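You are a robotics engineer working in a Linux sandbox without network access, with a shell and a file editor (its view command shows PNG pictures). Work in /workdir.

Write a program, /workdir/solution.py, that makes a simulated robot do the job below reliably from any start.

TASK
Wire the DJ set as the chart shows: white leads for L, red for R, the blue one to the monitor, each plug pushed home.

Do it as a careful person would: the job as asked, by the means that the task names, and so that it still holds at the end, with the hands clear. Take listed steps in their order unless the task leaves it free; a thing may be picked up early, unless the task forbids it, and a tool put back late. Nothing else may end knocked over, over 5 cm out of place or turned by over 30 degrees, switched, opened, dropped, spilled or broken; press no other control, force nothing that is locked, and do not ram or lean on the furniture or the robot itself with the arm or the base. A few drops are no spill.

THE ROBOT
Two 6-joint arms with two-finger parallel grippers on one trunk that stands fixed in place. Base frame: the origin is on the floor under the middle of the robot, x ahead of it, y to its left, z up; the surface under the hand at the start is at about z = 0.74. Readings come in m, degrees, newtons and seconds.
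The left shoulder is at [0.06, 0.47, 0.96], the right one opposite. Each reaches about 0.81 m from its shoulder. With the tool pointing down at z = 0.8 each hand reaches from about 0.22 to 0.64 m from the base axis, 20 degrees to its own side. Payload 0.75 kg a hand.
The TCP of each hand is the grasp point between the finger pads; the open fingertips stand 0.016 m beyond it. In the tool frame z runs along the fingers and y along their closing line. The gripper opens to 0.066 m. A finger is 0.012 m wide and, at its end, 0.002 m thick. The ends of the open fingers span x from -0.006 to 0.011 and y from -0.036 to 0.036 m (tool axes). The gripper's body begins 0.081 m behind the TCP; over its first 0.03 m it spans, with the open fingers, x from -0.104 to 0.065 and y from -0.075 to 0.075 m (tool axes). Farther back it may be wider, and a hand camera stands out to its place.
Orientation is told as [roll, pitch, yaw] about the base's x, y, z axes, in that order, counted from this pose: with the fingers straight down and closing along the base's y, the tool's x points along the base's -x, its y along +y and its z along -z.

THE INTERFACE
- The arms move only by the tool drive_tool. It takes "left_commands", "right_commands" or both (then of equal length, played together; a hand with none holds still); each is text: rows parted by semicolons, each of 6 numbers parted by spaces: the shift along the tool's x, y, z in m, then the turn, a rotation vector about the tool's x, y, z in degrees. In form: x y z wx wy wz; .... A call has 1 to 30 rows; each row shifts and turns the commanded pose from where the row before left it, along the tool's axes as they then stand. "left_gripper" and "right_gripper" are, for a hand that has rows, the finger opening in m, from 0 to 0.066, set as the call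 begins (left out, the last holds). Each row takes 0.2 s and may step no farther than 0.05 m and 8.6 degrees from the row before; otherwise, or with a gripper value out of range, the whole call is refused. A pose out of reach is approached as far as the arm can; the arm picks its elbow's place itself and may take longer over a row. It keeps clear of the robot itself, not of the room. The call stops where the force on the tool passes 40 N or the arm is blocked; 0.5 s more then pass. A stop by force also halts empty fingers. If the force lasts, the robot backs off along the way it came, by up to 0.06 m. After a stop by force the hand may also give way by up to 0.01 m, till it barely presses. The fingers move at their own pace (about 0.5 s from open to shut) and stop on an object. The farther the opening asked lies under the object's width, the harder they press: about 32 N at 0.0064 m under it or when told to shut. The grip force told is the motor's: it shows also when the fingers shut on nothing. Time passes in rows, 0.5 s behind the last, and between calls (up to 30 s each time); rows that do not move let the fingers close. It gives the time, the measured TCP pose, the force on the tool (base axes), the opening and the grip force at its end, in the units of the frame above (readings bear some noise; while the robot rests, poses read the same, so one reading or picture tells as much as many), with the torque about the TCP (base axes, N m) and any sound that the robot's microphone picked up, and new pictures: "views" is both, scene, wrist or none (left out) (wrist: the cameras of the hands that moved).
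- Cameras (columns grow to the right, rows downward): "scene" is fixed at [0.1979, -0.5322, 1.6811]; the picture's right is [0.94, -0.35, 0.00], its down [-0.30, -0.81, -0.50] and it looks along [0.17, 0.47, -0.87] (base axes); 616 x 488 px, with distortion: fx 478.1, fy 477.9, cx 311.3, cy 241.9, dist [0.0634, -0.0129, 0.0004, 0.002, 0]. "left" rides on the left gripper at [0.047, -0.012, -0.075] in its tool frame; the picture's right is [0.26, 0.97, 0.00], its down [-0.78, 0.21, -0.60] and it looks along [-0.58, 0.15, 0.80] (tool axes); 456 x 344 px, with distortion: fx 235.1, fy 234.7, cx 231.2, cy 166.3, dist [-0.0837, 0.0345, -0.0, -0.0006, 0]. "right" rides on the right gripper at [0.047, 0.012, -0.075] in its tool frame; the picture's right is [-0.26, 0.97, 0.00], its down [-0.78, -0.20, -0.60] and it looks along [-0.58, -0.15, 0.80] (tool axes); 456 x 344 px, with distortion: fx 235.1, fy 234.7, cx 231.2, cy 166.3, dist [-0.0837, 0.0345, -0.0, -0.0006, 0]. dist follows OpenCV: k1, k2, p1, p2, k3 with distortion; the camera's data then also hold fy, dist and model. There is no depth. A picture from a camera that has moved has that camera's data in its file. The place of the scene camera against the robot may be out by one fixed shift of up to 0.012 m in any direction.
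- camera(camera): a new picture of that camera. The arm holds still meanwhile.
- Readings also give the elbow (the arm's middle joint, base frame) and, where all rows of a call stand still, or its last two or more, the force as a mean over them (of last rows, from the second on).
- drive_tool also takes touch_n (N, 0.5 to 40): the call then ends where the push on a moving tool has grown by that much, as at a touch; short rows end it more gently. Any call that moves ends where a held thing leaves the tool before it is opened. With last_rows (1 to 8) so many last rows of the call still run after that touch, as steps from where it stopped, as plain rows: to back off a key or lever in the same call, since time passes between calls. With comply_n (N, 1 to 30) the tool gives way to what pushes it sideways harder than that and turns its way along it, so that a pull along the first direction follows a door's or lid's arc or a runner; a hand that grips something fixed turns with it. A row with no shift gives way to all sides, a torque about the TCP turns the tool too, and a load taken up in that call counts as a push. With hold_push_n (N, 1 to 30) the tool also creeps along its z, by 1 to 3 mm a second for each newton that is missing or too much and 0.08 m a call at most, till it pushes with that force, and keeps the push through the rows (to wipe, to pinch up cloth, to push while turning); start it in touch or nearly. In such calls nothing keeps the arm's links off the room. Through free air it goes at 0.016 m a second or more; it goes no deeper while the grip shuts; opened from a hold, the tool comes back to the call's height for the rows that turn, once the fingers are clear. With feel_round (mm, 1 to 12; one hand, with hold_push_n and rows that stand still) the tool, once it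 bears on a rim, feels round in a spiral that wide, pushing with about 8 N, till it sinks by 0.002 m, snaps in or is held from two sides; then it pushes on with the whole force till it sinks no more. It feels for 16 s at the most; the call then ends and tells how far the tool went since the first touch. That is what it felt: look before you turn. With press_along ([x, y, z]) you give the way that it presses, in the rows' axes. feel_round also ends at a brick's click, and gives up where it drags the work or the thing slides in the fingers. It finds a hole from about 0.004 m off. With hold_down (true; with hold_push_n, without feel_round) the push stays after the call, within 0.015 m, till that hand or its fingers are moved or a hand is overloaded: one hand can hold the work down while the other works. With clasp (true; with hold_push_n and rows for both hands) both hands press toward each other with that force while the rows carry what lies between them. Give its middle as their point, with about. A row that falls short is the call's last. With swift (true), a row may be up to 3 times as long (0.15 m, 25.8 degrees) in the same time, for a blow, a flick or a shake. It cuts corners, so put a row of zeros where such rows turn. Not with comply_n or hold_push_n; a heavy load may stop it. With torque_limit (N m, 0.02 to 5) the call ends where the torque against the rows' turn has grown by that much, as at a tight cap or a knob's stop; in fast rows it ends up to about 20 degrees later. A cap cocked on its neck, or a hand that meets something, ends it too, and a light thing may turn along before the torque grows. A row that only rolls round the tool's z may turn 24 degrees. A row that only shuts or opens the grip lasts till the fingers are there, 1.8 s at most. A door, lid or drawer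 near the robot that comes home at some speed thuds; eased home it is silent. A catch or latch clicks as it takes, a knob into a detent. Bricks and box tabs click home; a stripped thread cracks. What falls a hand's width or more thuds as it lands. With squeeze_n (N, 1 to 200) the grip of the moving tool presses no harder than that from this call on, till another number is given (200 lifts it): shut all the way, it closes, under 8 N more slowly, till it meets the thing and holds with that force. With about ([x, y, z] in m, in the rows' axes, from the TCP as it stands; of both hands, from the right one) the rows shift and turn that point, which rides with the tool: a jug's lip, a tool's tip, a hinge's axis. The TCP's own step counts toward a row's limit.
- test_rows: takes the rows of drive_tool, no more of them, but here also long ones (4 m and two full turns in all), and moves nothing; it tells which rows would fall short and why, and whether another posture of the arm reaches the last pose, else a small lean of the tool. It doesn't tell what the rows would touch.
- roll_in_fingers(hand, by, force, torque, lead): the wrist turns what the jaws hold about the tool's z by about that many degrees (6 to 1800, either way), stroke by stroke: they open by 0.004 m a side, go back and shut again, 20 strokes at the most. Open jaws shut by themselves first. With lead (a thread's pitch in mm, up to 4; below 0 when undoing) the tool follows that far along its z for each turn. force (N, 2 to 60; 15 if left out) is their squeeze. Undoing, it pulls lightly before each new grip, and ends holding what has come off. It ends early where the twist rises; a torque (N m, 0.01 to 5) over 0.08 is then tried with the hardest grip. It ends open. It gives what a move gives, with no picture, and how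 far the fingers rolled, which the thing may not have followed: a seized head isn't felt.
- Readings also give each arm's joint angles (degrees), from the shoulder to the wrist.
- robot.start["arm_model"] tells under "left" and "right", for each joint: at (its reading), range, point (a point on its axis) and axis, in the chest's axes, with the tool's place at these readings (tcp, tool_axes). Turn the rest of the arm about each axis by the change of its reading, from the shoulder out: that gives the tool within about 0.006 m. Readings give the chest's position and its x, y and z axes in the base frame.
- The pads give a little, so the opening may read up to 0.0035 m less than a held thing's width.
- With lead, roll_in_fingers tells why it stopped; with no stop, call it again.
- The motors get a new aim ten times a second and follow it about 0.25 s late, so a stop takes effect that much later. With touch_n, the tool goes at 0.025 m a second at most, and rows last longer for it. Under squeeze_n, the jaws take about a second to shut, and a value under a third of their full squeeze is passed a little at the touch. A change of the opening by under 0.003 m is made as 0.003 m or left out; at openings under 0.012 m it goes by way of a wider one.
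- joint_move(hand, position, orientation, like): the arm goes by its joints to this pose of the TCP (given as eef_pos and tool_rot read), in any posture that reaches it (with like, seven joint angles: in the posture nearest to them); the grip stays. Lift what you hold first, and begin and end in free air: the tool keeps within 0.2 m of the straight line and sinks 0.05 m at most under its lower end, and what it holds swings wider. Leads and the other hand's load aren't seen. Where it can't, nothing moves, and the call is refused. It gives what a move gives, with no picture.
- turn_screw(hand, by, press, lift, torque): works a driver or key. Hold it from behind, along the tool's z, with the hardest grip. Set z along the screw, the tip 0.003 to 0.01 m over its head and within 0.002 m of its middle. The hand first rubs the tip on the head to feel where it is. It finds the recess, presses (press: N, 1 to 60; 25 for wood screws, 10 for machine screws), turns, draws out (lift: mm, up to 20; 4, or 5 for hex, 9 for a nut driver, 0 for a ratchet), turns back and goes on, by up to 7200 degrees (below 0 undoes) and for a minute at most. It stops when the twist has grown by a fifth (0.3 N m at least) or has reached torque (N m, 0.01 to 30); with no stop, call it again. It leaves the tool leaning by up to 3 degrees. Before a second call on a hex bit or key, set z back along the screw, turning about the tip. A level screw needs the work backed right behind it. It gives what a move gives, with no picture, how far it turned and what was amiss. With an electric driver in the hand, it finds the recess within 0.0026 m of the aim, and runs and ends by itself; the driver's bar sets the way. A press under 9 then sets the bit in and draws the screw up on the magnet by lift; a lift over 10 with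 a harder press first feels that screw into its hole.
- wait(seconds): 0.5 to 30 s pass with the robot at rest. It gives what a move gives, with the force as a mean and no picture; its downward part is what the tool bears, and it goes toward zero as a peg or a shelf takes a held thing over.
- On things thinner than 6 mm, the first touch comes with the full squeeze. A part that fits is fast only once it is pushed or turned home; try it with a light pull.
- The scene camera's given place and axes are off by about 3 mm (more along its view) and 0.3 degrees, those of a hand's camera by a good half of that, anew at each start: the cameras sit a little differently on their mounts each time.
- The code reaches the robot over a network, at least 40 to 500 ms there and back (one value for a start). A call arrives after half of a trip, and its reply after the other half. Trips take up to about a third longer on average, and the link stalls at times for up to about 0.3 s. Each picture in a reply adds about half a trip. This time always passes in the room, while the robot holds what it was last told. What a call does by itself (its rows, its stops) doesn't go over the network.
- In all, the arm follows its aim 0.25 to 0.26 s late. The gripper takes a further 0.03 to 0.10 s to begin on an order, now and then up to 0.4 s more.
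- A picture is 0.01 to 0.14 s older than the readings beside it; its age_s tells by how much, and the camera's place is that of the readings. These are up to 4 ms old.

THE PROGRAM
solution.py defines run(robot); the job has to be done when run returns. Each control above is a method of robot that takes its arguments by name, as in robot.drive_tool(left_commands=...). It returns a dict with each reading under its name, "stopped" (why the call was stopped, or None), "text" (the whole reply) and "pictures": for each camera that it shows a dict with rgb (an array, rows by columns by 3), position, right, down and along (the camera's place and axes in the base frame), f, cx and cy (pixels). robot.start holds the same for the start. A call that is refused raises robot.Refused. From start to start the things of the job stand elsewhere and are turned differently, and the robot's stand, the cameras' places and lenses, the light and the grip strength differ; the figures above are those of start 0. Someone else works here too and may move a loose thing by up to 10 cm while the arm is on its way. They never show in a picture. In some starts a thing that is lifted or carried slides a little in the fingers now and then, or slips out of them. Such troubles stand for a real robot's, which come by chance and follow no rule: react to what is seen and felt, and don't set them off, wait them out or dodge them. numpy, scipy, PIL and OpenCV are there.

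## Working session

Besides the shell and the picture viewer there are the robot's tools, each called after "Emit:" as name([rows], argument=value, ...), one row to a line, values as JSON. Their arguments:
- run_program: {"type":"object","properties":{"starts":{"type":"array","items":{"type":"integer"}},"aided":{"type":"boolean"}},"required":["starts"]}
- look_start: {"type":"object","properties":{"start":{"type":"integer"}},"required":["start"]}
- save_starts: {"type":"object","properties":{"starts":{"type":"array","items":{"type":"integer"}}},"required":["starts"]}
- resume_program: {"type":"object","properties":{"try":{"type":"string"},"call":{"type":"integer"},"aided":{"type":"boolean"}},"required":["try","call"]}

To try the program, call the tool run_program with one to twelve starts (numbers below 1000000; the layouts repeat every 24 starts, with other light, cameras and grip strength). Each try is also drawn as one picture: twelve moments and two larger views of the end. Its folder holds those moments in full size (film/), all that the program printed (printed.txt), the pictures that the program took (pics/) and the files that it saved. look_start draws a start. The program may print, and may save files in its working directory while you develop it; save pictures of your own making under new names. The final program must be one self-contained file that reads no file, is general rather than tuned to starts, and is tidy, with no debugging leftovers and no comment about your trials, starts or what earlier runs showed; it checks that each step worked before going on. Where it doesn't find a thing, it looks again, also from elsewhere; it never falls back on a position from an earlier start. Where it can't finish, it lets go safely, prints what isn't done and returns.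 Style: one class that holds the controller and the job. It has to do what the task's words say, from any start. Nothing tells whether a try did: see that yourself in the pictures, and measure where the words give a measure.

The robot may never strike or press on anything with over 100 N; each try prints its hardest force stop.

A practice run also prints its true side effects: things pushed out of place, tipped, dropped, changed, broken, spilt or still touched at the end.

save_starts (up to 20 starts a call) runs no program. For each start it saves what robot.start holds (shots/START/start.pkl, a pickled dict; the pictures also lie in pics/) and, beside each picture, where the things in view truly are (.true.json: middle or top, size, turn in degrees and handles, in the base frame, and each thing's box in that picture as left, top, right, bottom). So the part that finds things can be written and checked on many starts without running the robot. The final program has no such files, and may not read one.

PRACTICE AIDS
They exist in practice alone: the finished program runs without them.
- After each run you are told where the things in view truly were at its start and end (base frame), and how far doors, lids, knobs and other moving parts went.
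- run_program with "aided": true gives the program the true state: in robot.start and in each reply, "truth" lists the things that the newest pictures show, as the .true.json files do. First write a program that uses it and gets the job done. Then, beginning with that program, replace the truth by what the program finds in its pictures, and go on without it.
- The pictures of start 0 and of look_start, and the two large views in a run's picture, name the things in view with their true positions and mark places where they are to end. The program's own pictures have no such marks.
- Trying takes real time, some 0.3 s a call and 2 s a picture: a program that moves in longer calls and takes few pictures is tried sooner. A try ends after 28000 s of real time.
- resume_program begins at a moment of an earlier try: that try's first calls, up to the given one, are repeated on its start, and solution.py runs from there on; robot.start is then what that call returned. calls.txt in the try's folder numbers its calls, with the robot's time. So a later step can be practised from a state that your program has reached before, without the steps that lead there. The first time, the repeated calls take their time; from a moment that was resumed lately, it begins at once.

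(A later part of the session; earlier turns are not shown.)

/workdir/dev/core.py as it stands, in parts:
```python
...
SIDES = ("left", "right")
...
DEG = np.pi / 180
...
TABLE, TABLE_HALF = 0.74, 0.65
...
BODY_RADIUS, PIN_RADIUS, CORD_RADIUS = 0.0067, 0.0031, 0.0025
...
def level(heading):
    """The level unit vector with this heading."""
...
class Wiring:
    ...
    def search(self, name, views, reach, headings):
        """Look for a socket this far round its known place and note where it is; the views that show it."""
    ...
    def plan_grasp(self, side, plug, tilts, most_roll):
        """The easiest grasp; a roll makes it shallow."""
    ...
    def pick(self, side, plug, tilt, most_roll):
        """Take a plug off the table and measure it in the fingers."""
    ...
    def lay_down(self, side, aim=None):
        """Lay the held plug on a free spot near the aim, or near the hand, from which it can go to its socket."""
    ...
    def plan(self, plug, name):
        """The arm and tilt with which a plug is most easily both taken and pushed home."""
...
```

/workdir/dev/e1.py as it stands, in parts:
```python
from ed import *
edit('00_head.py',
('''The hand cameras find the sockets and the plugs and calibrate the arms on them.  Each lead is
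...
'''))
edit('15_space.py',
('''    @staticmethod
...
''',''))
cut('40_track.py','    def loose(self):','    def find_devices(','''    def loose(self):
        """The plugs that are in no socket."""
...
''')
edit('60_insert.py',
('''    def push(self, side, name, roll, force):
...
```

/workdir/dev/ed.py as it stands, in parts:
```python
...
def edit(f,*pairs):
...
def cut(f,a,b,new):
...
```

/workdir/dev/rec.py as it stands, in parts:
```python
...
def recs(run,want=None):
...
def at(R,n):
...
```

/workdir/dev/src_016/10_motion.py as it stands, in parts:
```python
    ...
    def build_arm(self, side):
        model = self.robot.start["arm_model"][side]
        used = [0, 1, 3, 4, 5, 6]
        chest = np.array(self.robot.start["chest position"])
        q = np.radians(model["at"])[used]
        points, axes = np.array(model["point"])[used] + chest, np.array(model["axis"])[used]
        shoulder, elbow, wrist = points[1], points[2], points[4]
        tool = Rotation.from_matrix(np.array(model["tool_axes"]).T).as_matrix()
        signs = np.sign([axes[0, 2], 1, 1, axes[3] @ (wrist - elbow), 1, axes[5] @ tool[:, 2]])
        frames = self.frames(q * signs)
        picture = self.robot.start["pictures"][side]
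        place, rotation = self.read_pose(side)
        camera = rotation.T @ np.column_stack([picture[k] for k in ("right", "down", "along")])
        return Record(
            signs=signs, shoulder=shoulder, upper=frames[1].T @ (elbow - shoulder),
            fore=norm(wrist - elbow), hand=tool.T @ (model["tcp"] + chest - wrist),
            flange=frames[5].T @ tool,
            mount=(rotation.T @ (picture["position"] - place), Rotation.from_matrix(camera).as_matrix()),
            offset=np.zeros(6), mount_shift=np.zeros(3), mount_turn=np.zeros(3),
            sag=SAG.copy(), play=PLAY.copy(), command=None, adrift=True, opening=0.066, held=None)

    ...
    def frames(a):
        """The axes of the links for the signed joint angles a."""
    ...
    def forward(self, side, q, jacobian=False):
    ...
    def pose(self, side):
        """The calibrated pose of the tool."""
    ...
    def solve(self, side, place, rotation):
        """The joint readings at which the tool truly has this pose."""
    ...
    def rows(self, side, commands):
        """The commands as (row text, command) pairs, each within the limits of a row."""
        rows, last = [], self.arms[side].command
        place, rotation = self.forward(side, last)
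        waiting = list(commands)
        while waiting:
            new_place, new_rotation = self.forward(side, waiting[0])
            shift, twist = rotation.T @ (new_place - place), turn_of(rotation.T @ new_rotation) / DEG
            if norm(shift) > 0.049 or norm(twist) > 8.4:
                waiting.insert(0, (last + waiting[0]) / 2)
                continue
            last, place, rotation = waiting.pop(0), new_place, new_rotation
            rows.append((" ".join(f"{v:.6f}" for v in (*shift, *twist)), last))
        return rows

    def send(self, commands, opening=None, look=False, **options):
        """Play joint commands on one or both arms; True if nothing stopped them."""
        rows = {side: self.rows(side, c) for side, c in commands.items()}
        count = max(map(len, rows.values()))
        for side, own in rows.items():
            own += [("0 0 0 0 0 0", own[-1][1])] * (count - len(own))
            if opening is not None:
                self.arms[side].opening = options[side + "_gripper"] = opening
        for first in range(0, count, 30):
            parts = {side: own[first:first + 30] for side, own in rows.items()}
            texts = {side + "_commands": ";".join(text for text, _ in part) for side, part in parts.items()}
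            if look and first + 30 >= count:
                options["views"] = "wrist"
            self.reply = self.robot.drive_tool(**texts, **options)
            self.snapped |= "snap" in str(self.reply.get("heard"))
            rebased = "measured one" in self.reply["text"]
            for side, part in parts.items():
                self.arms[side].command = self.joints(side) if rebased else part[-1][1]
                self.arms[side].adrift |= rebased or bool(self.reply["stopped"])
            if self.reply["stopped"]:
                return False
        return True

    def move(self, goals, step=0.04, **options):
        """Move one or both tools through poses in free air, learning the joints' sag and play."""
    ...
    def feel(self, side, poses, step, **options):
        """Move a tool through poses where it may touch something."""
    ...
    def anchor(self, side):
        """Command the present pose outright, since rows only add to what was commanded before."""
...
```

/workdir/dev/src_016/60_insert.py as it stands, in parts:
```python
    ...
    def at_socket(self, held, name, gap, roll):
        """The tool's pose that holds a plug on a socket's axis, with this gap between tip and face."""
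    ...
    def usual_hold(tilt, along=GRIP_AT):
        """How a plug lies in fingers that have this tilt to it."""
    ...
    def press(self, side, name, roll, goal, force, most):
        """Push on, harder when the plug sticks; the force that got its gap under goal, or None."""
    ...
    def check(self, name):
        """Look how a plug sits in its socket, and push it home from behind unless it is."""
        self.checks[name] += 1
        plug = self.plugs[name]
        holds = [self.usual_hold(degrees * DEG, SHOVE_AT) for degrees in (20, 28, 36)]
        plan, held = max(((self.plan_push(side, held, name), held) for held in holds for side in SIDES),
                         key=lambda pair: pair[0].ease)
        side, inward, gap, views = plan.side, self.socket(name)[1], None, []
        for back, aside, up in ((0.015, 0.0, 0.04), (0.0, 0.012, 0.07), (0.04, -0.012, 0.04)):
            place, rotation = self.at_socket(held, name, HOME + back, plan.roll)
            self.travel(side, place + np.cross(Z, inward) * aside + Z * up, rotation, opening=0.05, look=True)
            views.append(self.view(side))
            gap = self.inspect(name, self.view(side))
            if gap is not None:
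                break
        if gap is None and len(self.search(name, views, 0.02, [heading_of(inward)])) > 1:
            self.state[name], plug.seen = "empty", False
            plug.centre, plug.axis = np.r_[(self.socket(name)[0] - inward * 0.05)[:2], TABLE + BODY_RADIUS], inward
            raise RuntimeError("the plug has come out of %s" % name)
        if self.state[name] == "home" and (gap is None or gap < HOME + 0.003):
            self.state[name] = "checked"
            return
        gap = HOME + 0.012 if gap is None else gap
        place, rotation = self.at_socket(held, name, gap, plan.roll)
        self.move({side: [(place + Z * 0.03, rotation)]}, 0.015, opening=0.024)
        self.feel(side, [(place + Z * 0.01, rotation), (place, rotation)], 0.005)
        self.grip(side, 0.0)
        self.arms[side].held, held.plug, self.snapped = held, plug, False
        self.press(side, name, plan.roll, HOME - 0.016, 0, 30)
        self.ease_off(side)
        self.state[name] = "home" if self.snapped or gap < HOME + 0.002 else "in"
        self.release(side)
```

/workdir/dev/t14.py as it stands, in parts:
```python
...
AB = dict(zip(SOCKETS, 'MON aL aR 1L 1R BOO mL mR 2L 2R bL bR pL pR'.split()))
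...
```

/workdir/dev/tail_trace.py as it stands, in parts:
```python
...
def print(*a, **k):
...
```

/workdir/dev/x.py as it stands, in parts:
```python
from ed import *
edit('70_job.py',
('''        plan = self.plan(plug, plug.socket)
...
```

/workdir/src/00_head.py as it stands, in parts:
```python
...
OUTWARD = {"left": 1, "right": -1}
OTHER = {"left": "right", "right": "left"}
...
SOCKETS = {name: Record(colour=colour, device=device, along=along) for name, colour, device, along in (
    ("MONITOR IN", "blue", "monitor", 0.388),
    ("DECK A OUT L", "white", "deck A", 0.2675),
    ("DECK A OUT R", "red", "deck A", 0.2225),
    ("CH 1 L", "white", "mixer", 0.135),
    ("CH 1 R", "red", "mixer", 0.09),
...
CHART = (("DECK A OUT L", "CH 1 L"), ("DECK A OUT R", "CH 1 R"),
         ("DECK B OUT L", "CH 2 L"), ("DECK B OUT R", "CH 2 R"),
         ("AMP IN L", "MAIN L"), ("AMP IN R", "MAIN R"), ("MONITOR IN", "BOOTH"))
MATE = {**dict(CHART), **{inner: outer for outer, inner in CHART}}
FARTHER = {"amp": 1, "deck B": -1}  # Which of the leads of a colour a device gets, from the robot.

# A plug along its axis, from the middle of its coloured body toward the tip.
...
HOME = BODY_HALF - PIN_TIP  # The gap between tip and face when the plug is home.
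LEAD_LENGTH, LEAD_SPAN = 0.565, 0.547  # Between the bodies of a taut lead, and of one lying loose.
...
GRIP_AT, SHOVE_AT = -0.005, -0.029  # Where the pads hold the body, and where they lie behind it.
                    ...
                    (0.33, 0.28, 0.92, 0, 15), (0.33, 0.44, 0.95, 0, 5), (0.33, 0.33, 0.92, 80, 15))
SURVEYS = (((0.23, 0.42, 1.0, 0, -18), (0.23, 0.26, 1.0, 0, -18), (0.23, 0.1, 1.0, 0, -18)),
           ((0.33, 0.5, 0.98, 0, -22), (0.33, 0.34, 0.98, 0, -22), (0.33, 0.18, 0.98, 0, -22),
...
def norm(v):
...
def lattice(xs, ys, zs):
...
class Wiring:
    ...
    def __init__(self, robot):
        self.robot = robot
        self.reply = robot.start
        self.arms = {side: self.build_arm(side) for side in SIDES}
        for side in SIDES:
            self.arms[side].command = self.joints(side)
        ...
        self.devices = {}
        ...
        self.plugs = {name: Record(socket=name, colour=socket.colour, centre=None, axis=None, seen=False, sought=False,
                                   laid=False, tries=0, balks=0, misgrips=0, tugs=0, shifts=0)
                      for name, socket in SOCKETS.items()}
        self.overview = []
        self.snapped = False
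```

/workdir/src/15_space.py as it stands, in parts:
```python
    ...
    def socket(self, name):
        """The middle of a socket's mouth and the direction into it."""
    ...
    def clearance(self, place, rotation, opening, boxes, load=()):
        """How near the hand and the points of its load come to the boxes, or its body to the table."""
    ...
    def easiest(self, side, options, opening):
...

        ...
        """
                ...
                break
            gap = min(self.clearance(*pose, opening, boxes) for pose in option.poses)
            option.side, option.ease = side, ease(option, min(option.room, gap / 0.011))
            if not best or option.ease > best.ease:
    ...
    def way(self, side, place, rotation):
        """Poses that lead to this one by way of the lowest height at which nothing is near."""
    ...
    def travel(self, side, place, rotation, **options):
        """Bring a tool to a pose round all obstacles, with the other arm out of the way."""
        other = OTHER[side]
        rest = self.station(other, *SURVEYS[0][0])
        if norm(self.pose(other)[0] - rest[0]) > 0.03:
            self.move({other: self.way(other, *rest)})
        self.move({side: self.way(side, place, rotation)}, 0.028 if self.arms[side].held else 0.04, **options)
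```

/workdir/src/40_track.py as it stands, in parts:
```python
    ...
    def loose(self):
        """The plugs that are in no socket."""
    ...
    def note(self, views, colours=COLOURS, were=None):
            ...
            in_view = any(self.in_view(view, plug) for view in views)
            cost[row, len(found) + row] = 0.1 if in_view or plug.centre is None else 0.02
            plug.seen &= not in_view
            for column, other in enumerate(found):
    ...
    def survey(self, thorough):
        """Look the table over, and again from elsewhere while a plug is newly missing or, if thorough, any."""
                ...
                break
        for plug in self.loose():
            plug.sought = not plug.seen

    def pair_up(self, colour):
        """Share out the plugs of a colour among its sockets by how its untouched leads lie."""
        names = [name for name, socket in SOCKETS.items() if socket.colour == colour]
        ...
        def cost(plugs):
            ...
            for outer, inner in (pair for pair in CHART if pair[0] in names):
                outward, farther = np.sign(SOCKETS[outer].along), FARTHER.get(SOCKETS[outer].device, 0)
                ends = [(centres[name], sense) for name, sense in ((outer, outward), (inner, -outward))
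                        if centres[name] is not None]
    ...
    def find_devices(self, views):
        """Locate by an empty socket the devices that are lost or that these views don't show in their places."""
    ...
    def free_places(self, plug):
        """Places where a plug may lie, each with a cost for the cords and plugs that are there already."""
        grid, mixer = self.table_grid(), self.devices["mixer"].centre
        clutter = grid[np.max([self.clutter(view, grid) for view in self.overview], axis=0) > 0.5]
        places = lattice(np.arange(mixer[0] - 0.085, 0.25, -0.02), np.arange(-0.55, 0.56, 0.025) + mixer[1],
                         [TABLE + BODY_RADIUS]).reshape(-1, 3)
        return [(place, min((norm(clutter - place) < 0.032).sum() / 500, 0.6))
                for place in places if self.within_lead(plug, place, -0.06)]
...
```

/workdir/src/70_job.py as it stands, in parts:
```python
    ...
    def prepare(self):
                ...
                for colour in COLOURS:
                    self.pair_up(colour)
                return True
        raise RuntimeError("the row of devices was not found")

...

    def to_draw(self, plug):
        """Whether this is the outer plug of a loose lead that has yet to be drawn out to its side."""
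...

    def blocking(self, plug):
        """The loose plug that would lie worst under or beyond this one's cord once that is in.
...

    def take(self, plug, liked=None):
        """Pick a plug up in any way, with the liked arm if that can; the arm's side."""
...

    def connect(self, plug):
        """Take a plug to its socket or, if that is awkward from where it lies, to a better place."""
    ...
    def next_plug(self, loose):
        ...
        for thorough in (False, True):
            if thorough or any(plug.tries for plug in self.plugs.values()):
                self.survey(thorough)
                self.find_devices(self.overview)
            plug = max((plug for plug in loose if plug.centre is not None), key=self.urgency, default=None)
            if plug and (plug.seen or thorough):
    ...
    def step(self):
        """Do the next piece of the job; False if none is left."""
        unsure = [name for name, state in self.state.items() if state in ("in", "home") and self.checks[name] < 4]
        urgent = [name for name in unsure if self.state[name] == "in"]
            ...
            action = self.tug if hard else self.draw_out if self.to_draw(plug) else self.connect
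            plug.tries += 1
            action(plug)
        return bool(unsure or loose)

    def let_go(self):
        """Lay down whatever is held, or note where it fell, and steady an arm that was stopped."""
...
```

```bash
cd /workdir/dev; cat > t23.py <<'E'
# positions at NEXT against the first ones / laid ones
import sys,re,glob
for d in sorted(glob.glob(f'/workdir/runs/{sys.argv[1]}*')):
    pos={}; out=[]
    for l in open(d+'/log.txt'):
        if l.startswith('== PAIRS'):
            for n,x,y,h in re.findall(r'(\w+):(-?\d+),(-?\d+),(-?\d+)',l): pos[n]=(int(x),int(y))
            f,m=map(float,re.search(r'mixer \[ *(\S+) +(\S+)',l).groups()); out.append('f%.0f m%.0f'%(f,m))
        elif l.startswith('== LAID'):
            for n,x,y,h in re.findall(r'(\w+):(-?\d+),(-?\d+),(-?\d+)',l): pos[n]=(int(x),int(y))
        elif l.startswith('== NEXT'):
            n,x,y=re.search(r'(\w+):(-?\d+),(-?\d+)',l).groups(); x,y=int(x),int(y)
            if n in pos and (' draw' in l or n[0] in 'abpM'):
                dx,dy=x-pos[n][0],y-pos[n][1]
                if abs(dx)+abs(dy)>25: out.append('%s%s(%d,%d)'%(n,'^'*(' draw' in l),dx,dy))
            elif n[0] in '12mB' and n not in out: out.append('[%s %d,%d]'%(n,f-x,y-m))
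            pos[n]=(x,y)
    print(d[-7:],*out)
E
python3 t23.py 017 | cut -c1-420
```

```text
_start1 f567 m116 [1L 179,-19] [1L 185,-75] [2R 259,-5] [2L 288,-5] [1R 219,2] [mR 77,46] [mR 77,47] [BOO 157,-15] [mL 57,-7] [mL 105,3] MON(-19,-129) bR(3,72) pL(7,79) pL(-8,21) pR(-13,39)
start11 f525 m-34 [1L 66,-110] [1L 125,-49] [1R 140,12] [2L 247,-1] [2R 277,0] [mR 31,5] [mL 87,3] [BOO 202,-20] aL(-47,125) MON(-1,-44) bR(-12,54) pL(-10,100) pR(-4,57)
start12 f484 m25 aL^(2,-35) pL^(-50,350) [1L 93,147] [2L 231,144] [2R 254,8] [mR 121,94] [1R 172,-24] [1R 178,24] [mL 156,38] [BOO 276,-98] [BOO 276,-97] [BOO 276,-98] [BOO 276,-97] [BOO 276,-98] [BOO 276,-98] [BOO 276,-98] [BOO 276,-98] [BOO 275,-99] [BOO 275,-98] [BOO 276,-97] [BOO 276,-98]
start16 f535 m-27 [1L 133,-62] [1L 182,-80] [2L 241,22] [2R 257,34] [1R 268,-4] [1R 268,-4] [BOO 218,-72] [mR 132,0] [mR 131,0] [mL 178,77] [1R 268,-4] bR(-21,61) pL(25,17) pL(8,-18) pR(6,48) MON(2,-51) MON(-39,-90) aL(55,-136) aL(22,36)
start18 f582 m120 [1L 105,-58] [1L 201,-103] [2L 254,0] [2R 308,2] [mR 140,23] [mR 134,87] [1R 157,-25] [1R 157,-25] [mL 105,0] [BOO 219,-20] aL(1,39) MON(-3,-102) bR(-12,100) pL(-8,39) pR(1,55)
start23 f575 m166 aL^(-46,-293) [2L 256,-2] [2R 300,-3] [mR 119,64] [1L 126,2] [mR 100,59] [mL 72,101] [1R 175,-21] [1R 126,24] [BOO 215,-22] aL(6,35) MON(-21,-124) bL(-3,26) bR(-5,90) pL(30,45) pR(-8,82)
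_start3 f525 m70 [1L 116,-19] [2L 154,-5] [2L 103,-1] [2R 300,-3] [mR 43,-8] [mR 108,4] [1R 176,-22] [mL 61,44] [BOO 224,1] MON(-29,-160) bR(-7,49) pL(-2,39) pR(-2,68)
_start4 f524 m-31 MON^(-11,-319) bL^(-7,344) MON^(2,-361) bL^(-33,361) MON^(-76,-391) [1L 127,-20] [1R 168,-21] [2L 274,2] [2L 274,2] [2L 274,2] [2L 274,2] [2L 274,2] [2L 274,2] [2R 289,-3] [mR 104,-4] [mL 73,16] [BOO 264,-386] [2L 274,2] [2L 274,2] pL(-2,59) pR(0,73)
_start5 f523 m70 [1L 147,-24] [mR 132,-7] [1L 208,-76] [2L 246,-9] [2R 273,-8] [mL 74,39] [1R 187,22] [BOO 214,3] aR(-20,-14) aL(17,28) MON(-13,-90) bL(-3,36) bR(-44,102) pL(-2,30) pR(-2,65)
_start6 f522 m67 [1L 57,-19] [2R 293,1] [2L 256,22] [2L 256,22] [mR 89,19] [mL 31,70] [1R 125,-9] [BOO 214,-21] aR(-6,47) aL(-1,58) MON(-16,-133) bR(-14,70) pL(-8,37) pR(0,52)
_start7 f528 m68 [1L 125,-30] [2L 169,70] [1R 116,-136] [1R 116,-136] [1R 116,-136] [1R 123,-142] [BOO 51,-131] [BOO 94,-144] [mR 111,-3] [mR 118,-4] [mR 111,-4] [mL 161,72] [mR 213,-22] [2R 279,-5] aR(-8,-71) bL(0,71) bR(-16,63) pR(-5,58) aL(-30,-11) MON(32,-212)
_start8 f533 m-24 pR^(-125,82) [1L 149,-16] [2L 220,19] MON^(19,-200) [2R 287,-4] [mR 117,-6] [1R 168,-21] [BOO 91,-37] [mL 90,24] aL(-6,54) MON(-19,-122) bR(-7,45) pL(-12,77) pR(-7,78)
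```

```bash
cd /workdir/dev; python3 top.py 017_start7:24,37,60,75,87,114,154,182
```

```text
(no output)
```

View /workdir/v/a.png

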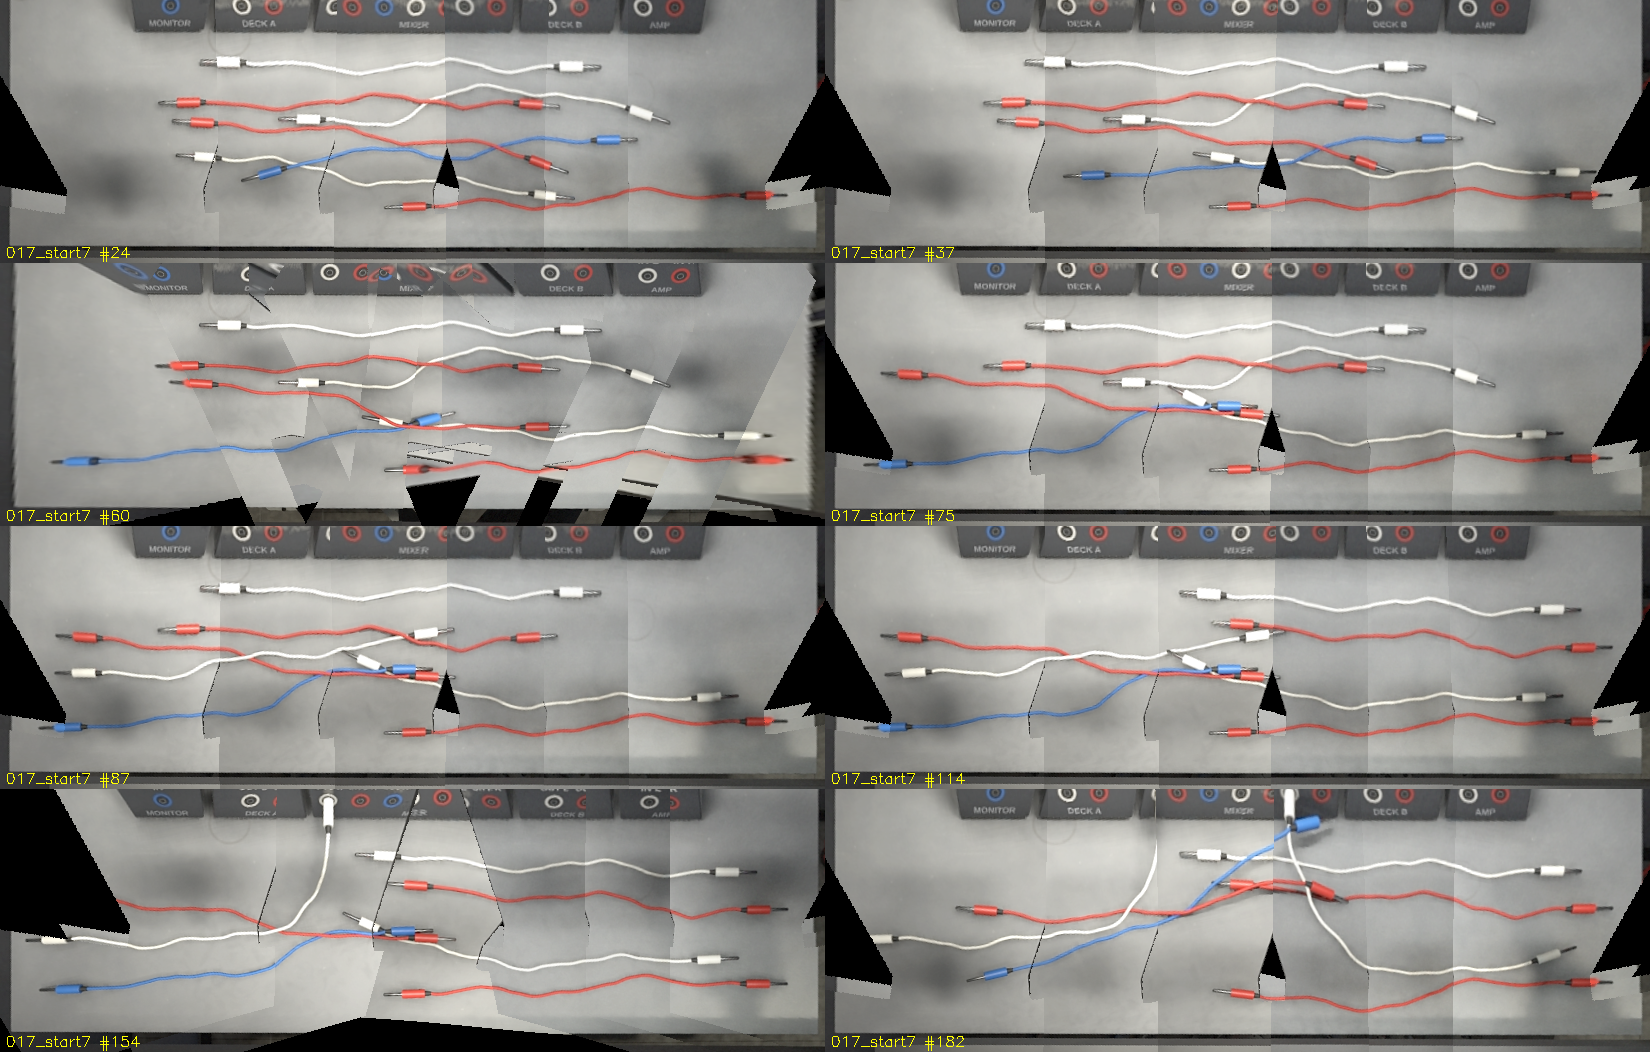

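```bash
cd /workdir/dev; cat a11.py; python3 - <<'E'
from rec import *
R=recs('017_start16',lambda k,st,r: r.get('pictures') and ('tour' in st or 'look_at' in st))
print([k for k in sorted(R) if 200<k<300])
m=R[0].r['arm_model']['left']; print(m['range'], R[0].r['arm_model']['right']['range'])
E
python3 top.py 017_start16:200,235,251,429
```

```text
from rec import *
import sys,re
ims=[]
for arg in sys.argv[1:]:
    run,ns=arg.split(':'); ns=[int(n) for n in ns.split(',')]
    R=recs(run,lambda n,st,r: n in ns)
    for n in ns:
      for h in R[n].r['pictures']:
        w=at(R,n); v=w.view(h)
        im=canvas(v,rgb(w,h),1)
        F=w.find_plugs(v)
        for p in F: dplug(im,v,p,1,0)
        print(run,n,' '.join('%s%.0f,%.0f,%.0f(%.2f %.2f %.2f)'%(p.colour[0],*p.centre[:2]*1000,heading_of(p.axis)/DEG,p.share,p.likeness,p.share+min(p.likeness,1)-.4*norm(p.centre-v.place)) for p in F))
        im=im[::-1,::-1].copy(); cv2.putText(im,f'{run[9:]} #{n}',(5,335),0,.6,(0,255,255)); ims.append(im)
sheet(ims,'a.png',4 if len(ims)>6 else 3 if len(ims)>4 else 2,False)
[207, 208, 209, 210, 212, 213, 214, 215, 216, 217, 219, 221, 222, 223, 224, 225, 227, 229, 230, 231, 232, 233, 235, 236, 237, 238, 239, 241, 243, 244, 245, 246, 247, 249, 251, 252, 253, 254, 255, 256, 257, 258, 260, 261, 262, 263, 264, 266, 268, 269, 270, 271, 272, 274, 276, 277, 278, 279]
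[[-175.0, 175.0], [-104.0, 70.0], [0.0, 0.0], [2.0, 178.0], [-175.0, 175.0], [-105.0, 126.0], [-175.0, 175.0]] [[-175.0, 175.0], [-104.0, 70.0], [0.0, 0.0], [2.0, 178.0], [-175.0, 175.0], [-105.0, 126.0], [-175.0, 175.0]]
```

View /workdir/v/a.png

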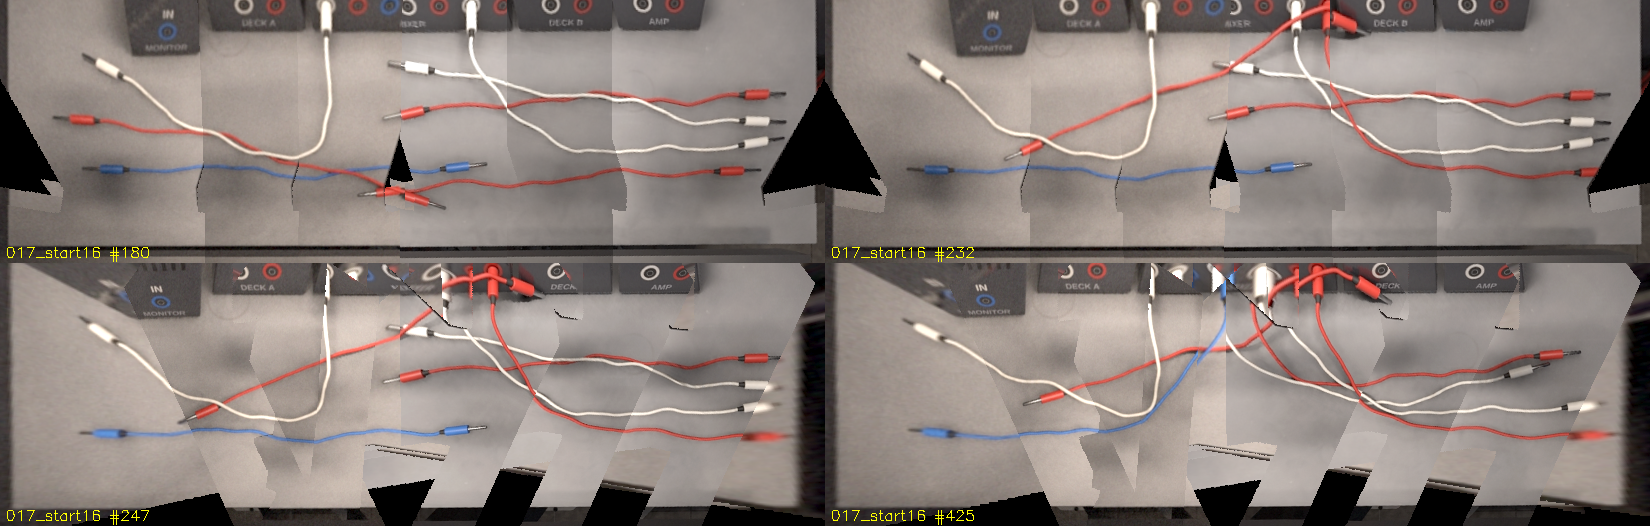

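```bash
cd /workdir/dev; cp -r ../src src_017; cat > t24.py <<'E'
from t14 import *
for run in ['017_start23','017_start18','017_start1','017_start3','017_start16']:
    R=recs(run,lambda n,st,r: n==24); w=at(R,24); m=w.devices['mixer'].centre; print(run,(m*1000).round())
    for out in (.035,.06,.1,.14,.2,.28):
        row=[]
        for name,dy,h in (('MAIN L',-.048,90),('MAIN L',-.048,110),('MAIN L',-.048,70),('CH 2 L',-.048,90),('CH 1 L',.028,-90),('BOOTH',.028,-90)):
            p=Record(centre=np.r_[m[0]-out,m[1]+dy,TABLE+BODY_RADIUS],axis=level(h*DEG))
            g=max((w.plan_grasp(s,p,np.array([0,10,20,30,40])*DEG,35) for s in SIDES),key=lambda g:g.ease); d=w.plan(p,name)
            row.append('%s%d take %s%5.2f plan %s%5.2f'%(AB[name],h,g.side[0],g.ease,d.side[0],d.ease))
        print('  %.2f'%out,' | '.join(row))
E
OMP_NUM_THREADS=1 python3 t24.py
```

```text
017_start23 [575. 166. 784.]
  0.04 mL90 take l 0.71 plan l 0.24 | mL110 take l 0.30 plan r-3.52 | mL70 take l 0.71 plan l 0.55 | 2L90 take l 0.71 plan l 0.24 | 1L-90 take l 0.79 plan l 0.75 | BOO-90 take l 0.79 plan l 0.75
  0.06 mL90 take l 0.84 plan l 0.49 | mL110 take l 0.69 plan l-1.92 | mL70 take l 0.86 plan l 0.68 | 2L90 take l 0.84 plan l 0.44 | 1L-90 take l 1.00 plan l 0.84 | BOO-90 take l 1.00 plan l 0.84
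  0.10 mL90 take l 1.00 plan l 0.58 | mL110 take l 1.00 plan l 0.33 | mL70 take l 1.00 plan l 0.81 | 2L90 take l 1.00 plan l 0.58 | 1L-90 take l 1.00 plan l 0.95 | BOO-90 take l 1.00 plan l 0.97
  0.14 mL90 take l 1.00 plan l 0.81 | mL110 take l 1.00 plan l 0.55 | mL70 take l 1.00 plan l 0.94 | 2L90 take l 1.00 plan l 0.81 | 1L-90 take l 1.00 plan l 0.95 | BOO-90 take l 1.00 plan l 0.97
  0.20 mL90 take l 1.00 plan l 0.96 | mL110 take l 0.93 plan l 0.75 | mL70 take l 1.00 plan l 0.97 | 2L90 take l 1.00 plan l 0.93 | 1L-90 take l 1.00 plan l 0.95 | BOO-90 take l 1.00 plan l 0.97
  0.28 mL90 take l 1.00 plan l 0.91 | mL110 take r 0.86 plan l 0.70 | mL70 take l 1.00 plan l 0.97 | 2L90 take l 1.00 plan l 0.91 | 1L-90 take l 1.00 plan l 0.91 | BOO-90 take l 1.00 plan l 0.91
017_start18 [582. 120. 784.]
  0.04 mL90 take l 0.32 plan r-2.31 | mL110 take l-2.01 plan r-3.49 | mL70 take l 0.57 plan l 0.05 | 2L90 take l 0.32 plan r-2.31 | 1L-90 take l 0.79 plan l 0.73 | BOO-90 take l 0.79 plan l 0.73
  0.06 mL90 take l 0.54 plan r-1.83 | mL110 take r-1.67 plan r-2.97 | mL70 take l 0.69 plan l 0.33 | 2L90 take l 0.54 plan r-1.83 | 1L-90 take l 0.93 plan l 0.84 | BOO-90 take l 0.93 plan l 0.84
  0.10 mL90 take l 0.79 plan l 0.30 | mL110 take l 0.45 plan r-1.74 | mL70 take l 0.83 plan l 0.56 | 2L90 take l 0.79 plan r 0.29 | 1L-90 take l 1.00 plan l 0.97 | BOO-90 take l 1.00 plan l 0.97
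  0.14 mL90 take l 0.93 plan l 0.56 | mL110 take l 0.91 plan l-1.87 | mL70 take l 0.93 plan l 0.74 | 2L90 take l 0.93 plan l 0.37 | 1L-90 take l 1.00 plan l 0.97 | BOO-90 take l 1.00 plan l 0.97
  0.20 mL90 take l 1.00 plan l 0.76 | mL110 take l 0.86 plan l 0.46 | mL70 take l 1.00 plan l 0.88 | 2L90 take l 1.00 plan l 0.64 | 1L-90 take l 1.00 plan l 0.97 | BOO-90 take l 1.00 plan l 0.97
  0.28 mL90 take l 1.00 plan l 0.93 | mL110 take r 1.00 plan l 0.56 | mL70 take l 1.00 plan l 0.97 | 2L90 take l 1.00 plan l 0.72 | 1L-90 take l 1.00 plan l 0.95 | BOO-90 take l 1.00 plan l 0.95
017_start1 [567. 116. 783.]
  0.04 mL90 take l 0.43 plan r-2.00 | mL110 take r-1.81 plan l-3.56 | mL70 take l 0.64 plan l 0.18 | 2L90 take l 0.43 plan r-2.00 | 1L-90 take l 0.79 plan l 0.75 | BOO-90 take l 0.79 plan l 0.75
  0.06 mL90 take l 0.64 plan l-1.73 | mL110 take l 0.13 plan r-2.16 | mL70 take l 0.71 plan l 0.43 | 2L90 take l 0.64 plan r 0.05 | 1L-90 take l 0.93 plan l 0.84 | BOO-90 take l 0.93 plan l 0.84
  0.10 mL90 take l 0.83 plan l 0.39 | mL110 take l 0.59 plan r-1.73 | mL70 take l 0.86 plan l 0.60 | 2L90 take l 0.83 plan r 0.36 | 1L-90 take l 1.00 plan l 0.97 | BOO-90 take l 1.00 plan l 0.97
  0.14 mL90 take l 1.00 plan l 0.54 | mL110 take l 1.00 plan l-1.86 | mL70 take l 1.00 plan l 0.75 | 2L90 take l 1.00 plan l 0.45 | 1L-90 take l 1.00 plan l 0.97 | BOO-90 take l 1.00 plan l 0.97
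  0.20 mL90 take l 1.00 plan l 0.81 | mL110 take l 0.89 plan l 0.54 | mL70 take l 1.00 plan l 0.93 | 2L90 take l 1.00 plan l 0.68 | 1L-90 take l 1.00 plan l 0.97 | BOO-90 take l 1.00 plan l 0.97
  0.28 mL90 take l 1.00 plan l 0.97 | mL110 take r 1.00 plan l 0.63 | mL70 take l 1.00 plan l 0.95 | 2L90 take l 1.00 plan l 0.85 | 1L-90 take l 1.00 plan l 0.91 | BOO-90 take l 1.00 plan l 0.91
017_start3 [525.  70. 784.]
  0.04 mL90 take r 0.61 plan r 0.41 | mL110 take r 0.46 plan r-1.80 | mL70 take r 0.73 plan r 0.41 | 2L90 take r 0.61 plan r 0.59 | 1L-90 take l 0.79 plan l 0.73 | BOO-90 take l 0.79 plan l 0.73
  0.06 mL90 take r 0.79 plan r 0.41 | mL110 take r 0.68 plan r 0.41 | mL70 take r 0.93 plan r 0.41 | 2L90 take r 0.79 plan r 0.76 | 1L-90 take l 0.95 plan l 0.84 | BOO-90 take l 0.95 plan l 0.84
  0.10 mL90 take r 1.00 plan r 0.41 | mL110 take r 0.86 plan r 0.41 | mL70 take r 1.00 plan l 0.55 | 2L90 take r 1.00 plan r 0.91 | 1L-90 take l 1.00 plan l 0.97 | BOO-90 take l 1.00 plan l 0.97
  0.14 mL90 take r 1.00 plan l 0.43 | mL110 take r 1.00 plan r 0.41 | mL70 take r 1.00 plan l 0.64 | 2L90 take r 1.00 plan r 0.91 | 1L-90 take l 1.00 plan l 0.97 | BOO-90 take l 1.00 plan l 0.97
  0.20 mL90 take l 1.00 plan l 0.55 | mL110 take r 1.00 plan r 0.41 | mL70 take l 1.00 plan l 0.81 | 2L90 take l 1.00 plan r 0.91 | 1L-90 take l 1.00 plan l 0.97 | BOO-90 take l 1.00 plan l 0.97
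  0.28 mL90 take l 0.86 plan l 0.55 | mL110 take r 0.93 plan r 0.41 | mL70 take l 0.86 plan l 0.37 | 2L90 take l 0.86 plan r 0.75 | 1L-90 take l 0.86 plan l 0.75 | BOO-90 take l 0.86 plan l 0.75
017_start16 [535. -27. 784.]
  0.04 mL90 take r 0.79 plan r 0.73 | mL110 take r 0.71 plan r 0.29 | mL70 take r 0.86 plan r 0.82 | 2L90 take r 0.79 plan r 0.73 | 1L-90 take l 0.68 plan l 0.70 | BOO-90 take l 0.68 plan l 0.70
  0.06 mL90 take r 0.93 plan r 0.84 | mL110 take r 0.93 plan r 0.81 | mL70 take r 0.93 plan r 0.89 | 2L90 take r 0.93 plan r 0.84 | 1L-90 take l 0.79 plan l 0.84 | BOO-90 take l 0.79 plan l 0.84
  0.10 mL90 take r 1.00 plan r 0.89 | mL110 take r 1.00 plan r 0.89 | mL70 take r 1.00 plan r 0.89 | 2L90 take r 1.00 plan r 0.97 | 1L-90 take l 1.00 plan l 0.97 | BOO-90 take l 1.00 plan l 0.89
  0.14 mL90 take r 1.00 plan r 0.89 | mL110 take r 1.00 plan r 0.89 | mL70 take r 1.00 plan r 0.89 | 2L90 take r 1.00 plan r 0.97 | 1L-90 take l 1.00 plan l 0.97 | BOO-90 take l 1.00 plan l 0.89
  0.20 mL90 take r 1.00 plan r 0.89 | mL110 take r 1.00 plan r 0.89 | mL70 take r 1.00 plan r 0.89 | 2L90 take r 1.00 plan r 0.97 | 1L-90 take l 1.00 plan l 0.97 | BOO-90 take l 1.00 plan l 0.89
  0.28 mL90 take r 0.86 plan r 0.81 | mL110 take r 1.00 plan r 0.89 | mL70 take r 0.86 plan r 0.75 | 2L90 take r 0.86 plan r 0.81 | 1L-90 take l 0.86 plan l 0.81 | BOO-90 take l 0.86 plan l 0.81
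```

```bash
cd /workdir/dev; cat ed.py; cat > e2.py <<'E'
from ed import *
edit('00_head.py',
('''FARTHER = {"amp": 1, "deck B": -1}  # Which of the leads of a colour a device gets, from the robot.
''','''GOES = {name: "left" if SOCKETS[outer].along > 0 else "right" for outer, inner in CHART for name in (outer, inner)}
# Which of the leads of its colour a socket gets, counted from the robot, so that neighbours go opposite ways.
LANE = {"MONITOR IN": 0, "DECK A OUT R": 0, "DECK B OUT R": 1, "AMP IN R": 2,
        "DECK B OUT L": 0, "DECK A OUT L": 1, "AMP IN L": 2}
DRAWN = {"left": 0.575, "right": 0.595}  # How far from the mixer's middle an outer plug may lie.
'''),
('''laid=False, tries=0, balks=0, misgrips=0, tugs=0, shifts=0)''','''laid=False, caught=None, tries=0, draws=0, balks=0, misgrips=0, tugs=0, shifts=0)'''),
('''        self.overview = []
''','''        self.overview, self.surveyed = [], False
'''),
('''SURVEYS = (((0.23, 0.42, 1.0, 0, -18), (0.23, 0.26, 1.0, 0, -18), (0.23, 0.1, 1.0, 0, -18)),''',
 '''SURVEYS = (((0.23, 0.46, 1.0, 0, -18), (0.23, 0.28, 1.0, 0, -18), (0.23, 0.1, 1.0, 0, -18)),'''),
)
edit('10_motion.py',
('''            signs=signs, shoulder=shoulder, upper=frames[1].T @ (elbow - shoulder),
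''','''            signs=signs, stops=np.radians(np.add(model["range"], [0.3, -0.3]))[used].T,
            shoulder=shoulder, upper=frames[1].T @ (elbow - shoulder),
'''),
('''        waiting = list(commands)
''','''        waiting = list(np.clip(commands, *self.arms[side].stops))
'''),
('''            rebased = "measured one" in self.reply["text"]
            for side, part in parts.items():
''','''            for side, part in parts.items():
                rebased = any(words in self.reply["text"] for words in ("measured one", side + " hand out of reach"))
'''),
)
edit('15_space.py',
('''            gap = min(self.clearance(*pose, opening, boxes) for pose in option.poses)
''','''            read = self.forward(side, self.solve(side, *option.poses[0]))  # The robot guards its platform by this.
            gap = min(self.clearance(*read, opening, boxes[:1]) - 0.003,
                      *(self.clearance(*pose, opening, boxes) for pose in option.poses))
'''),
('''with the other arm out of the way."""''','''with the other arm out of the way if that is free."""'''),
('''        if norm(self.pose(other)[0] - rest[0]) > 0.03:
            self.move({other: self.way(other, *rest)})
''','''        if norm(self.pose(other)[0] - rest[0]) > 0.03 and not self.arms[other].held:
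            self.move({other: self.way(other, *rest)})
        if self.arms[side].adrift:
            self.anchor(side)
'''),
)
edit('40_track.py',
('''            cost[row, len(found) + row] = 0.1 if in_view or plug.centre is None else 0.02
''','''            cost[row, len(found) + row] = 0.45 if plug.sought else 0.1 if in_view or plug.centre is None else 0.02
'''),
('''        for plug in self.loose():
            plug.sought = not plug.seen
''','''        for plug in self.loose():
            plug.sought = not plug.seen
        self.find_devices(self.overview)
        self.surveyed = True
'''),
('''                outward, farther = np.sign(SOCKETS[outer].along), FARTHER.get(SOCKETS[outer].device, 0)
''','''                outward, farther = OUTWARD[GOES[outer]], LANE[outer] - 1
'''),
('''        """Places where a plug may lie, each with a cost for the cords and plugs that are there already."""''',
 '''        """Places where a plug may lie, each with a cost for the cords and other plugs that are there already."""'''),
('''        places = lattice(np.arange(mixer[0] - 0.085, 0.25, -0.02), np.arange(-0.55, 0.56, 0.025) + mixer[1],
                         [TABLE + BODY_RADIUS]).reshape(-1, 3)
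''','''        offsets = clutter - plug.centre
        clutter = clutter[(np.abs(offsets @ plug.axis) > 0.06) | (norm(np.cross(offsets, plug.axis)) > 0.011)]
        places = lattice(np.arange(mixer[0] - 0.085, 0.24, -0.02),
                         np.linspace(-DRAWN["right"], DRAWN["left"], 48) + mixer[1], [TABLE + BODY_RADIUS]).reshape(-1, 3)
'''),
)
edit('60_insert.py',
('''        """Look how a plug sits in its socket, and push it home from behind unless it is."""
        self.checks[name] += 1
        plug = self.plugs[name]
        holds = [self.usual_hold(degrees * DEG, SHOVE_AT) for degrees in (20, 28, 36)]
''','''        """Look how a plug sits in its socket.

        Unless it is home, push it from behind or, after two such pushes, pull it out for a new try.
        """
        self.checks[name] += 1
        plug, stuck = self.plugs[name], self.state[name] == "in" and self.checks[name] % 3 == 0
        holds = [self.usual_hold(degrees * DEG, GRIP_AT if stuck else SHOVE_AT) for degrees in (20, 28, 36)]
'''),
('''        if self.state[name] == "home" and (gap is None or gap < HOME + 0.003):
''','''        if self.state[name] == "home" and gap is None or (stuck or self.state[name] == "home") and (
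                gap is not None and gap < HOME + 0.003):
'''),
('''        self.press(side, name, plan.roll, HOME - 0.016, 0, 30)
''','''        if stuck:
            self.state[name] = "empty"
            self.feel(side, [self.at_socket(held, name, 0.04, plan.roll)], 0.004)
            return self.lay_down(side)
        self.press(side, name, plan.roll, HOME - 0.016, 0, 30)
'''),
)
cut('70_job.py','    def to_draw(self, plug):','    def blocking(self, plug):','''    def outward(self, plug):
        """How far a plug lies from the mixer's middle toward the side that its lead goes to."""
        return (plug.centre[1] - self.devices["mixer"].centre[1]) * OUTWARD[GOES[plug.socket]]

    def to_draw(self, plug):
        """Whether this is the outer plug of a loose lead whose other plug is not yet clear of the middle."""
        mate = self.plugs[MATE[plug.socket]]
        if plug.socket not in LANE or self.state[mate.socket] != "empty" or plug.draws > 7 or mate.laid and mate.seen:
            return False
        end = self.outward(mate) + LEAD_SPAN if mate.seen else self.outward(plug)
        return end < DRAWN[GOES[plug.socket]] - 0.04

''')
cut('70_job.py','    def take(self, plug, liked=None):','    def connect(self, plug):','''    def any_grasp(self, plug, liked=None):
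        """The easiest grasp of a plug that is only to be moved, by the liked arm if that can."""
        grasps = [self.plan_grasp(side, plug, np.array([30, 20, 40, 10, 0]) * DEG, 35) for side in SIDES]
        return max(grasps, key=lambda grasp: grasp.ease + (grasp.side == liked))

    def take(self, plug, liked=None):
        """Pick up a plug that is only to be moved; the arm's side."""
        grasp = self.any_grasp(plug, liked)
        if grasp.ease < -1.9:
            plug.balks = 2
            raise RuntimeError("a %s plug is out of reach" % plug.colour)
        self.pick(grasp.side, plug, grasp.tilt, 35)
        return grasp.side

    def draw_out(self, plug):
        """Draw a lead a stretch toward its side and note which lead of the other side it catches and drags along.

        The other hand holds back a lead that it has caught before.
        """
        side, mate, caught = GOES[plug.socket], self.plugs[MATE[plug.socket]], self.plugs.get(plug.caught)
        before = {other.socket: self.outward(other) for other in self.loose()
                  if other.seen and GOES[other.socket] != side}
        plug.draws += 1
        if plug.caught in before and caught.balks == 0 and self.outward(plug) + self.outward(caught) > 0.4 and all(
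                self.any_grasp(own, GOES[own.socket]).side == GOES[own.socket] for own in (plug, caught)):
            self.take(caught, OTHER[side])
        rest = DRAWN[side] - self.outward(plug)
        aim = plug.centre + Y * OUTWARD[side] * (rest if rest < 0.25 else rest / 2)
        aim[0] += (mate.centre[0] - aim[0]) / 2 if mate.seen else 0
        self.lay_down(self.take(plug, side), (aim, Y * OUTWARD[side]))
        self.let_go()
        self.survey(False)
        drag, name = max(((place - self.outward(self.plugs[name]), name) for name, place in before.items()),
                         default=(0, None))
        if drag > 0.05:
            plug.caught = name if name in LANE else MATE[name]
            self.plugs[plug.caught].caught = plug.socket

''')
edit('70_job.py',
('''                    self.pair_up(colour)
''','''                    self.pair_up(colour)
                self.surveyed = True
'''),
('''            if thorough or any(plug.tries for plug in self.plugs.values()):
                self.survey(thorough)
                self.find_devices(self.overview)
''','''            if thorough or not self.surveyed:
                self.survey(thorough)
'''),
('''self.checks[name] < 4]''','''self.checks[name] < 8]'''),
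('''            plug.tries += 1
            action(plug)
''','''            plug.tries += action != self.draw_out
            self.surveyed = False
            action(plug)
'''),
)
E
python3 e2.py; python3 build.py tail_trace.py; python3 lint.py
```

```text
import os
os.chdir('/workdir/src')
def edit(f,*pairs):
    s=open(f).read()
    for a,b in pairs:
        if s.count(a)!=1: print('FAILED',f,s.count(a),repr(a[:90])); continue
        s=s.replace(a,b)
    open(f,'w').write(s)
def cut(f,a,b,new):
    s=open(f).read()
    try: i=s.index(a); j=s.index(b,i) if b else len(s)
    except ValueError: print('FAILED cut',f,a,b); open('/tmp/failed_cut.txt','a').write(new); return
    open(f,'w').write(s[:i]+new+s[j:])
undefined self.* set() unused methods set()
unused globals set()
long [1052, 1175] 1692
```

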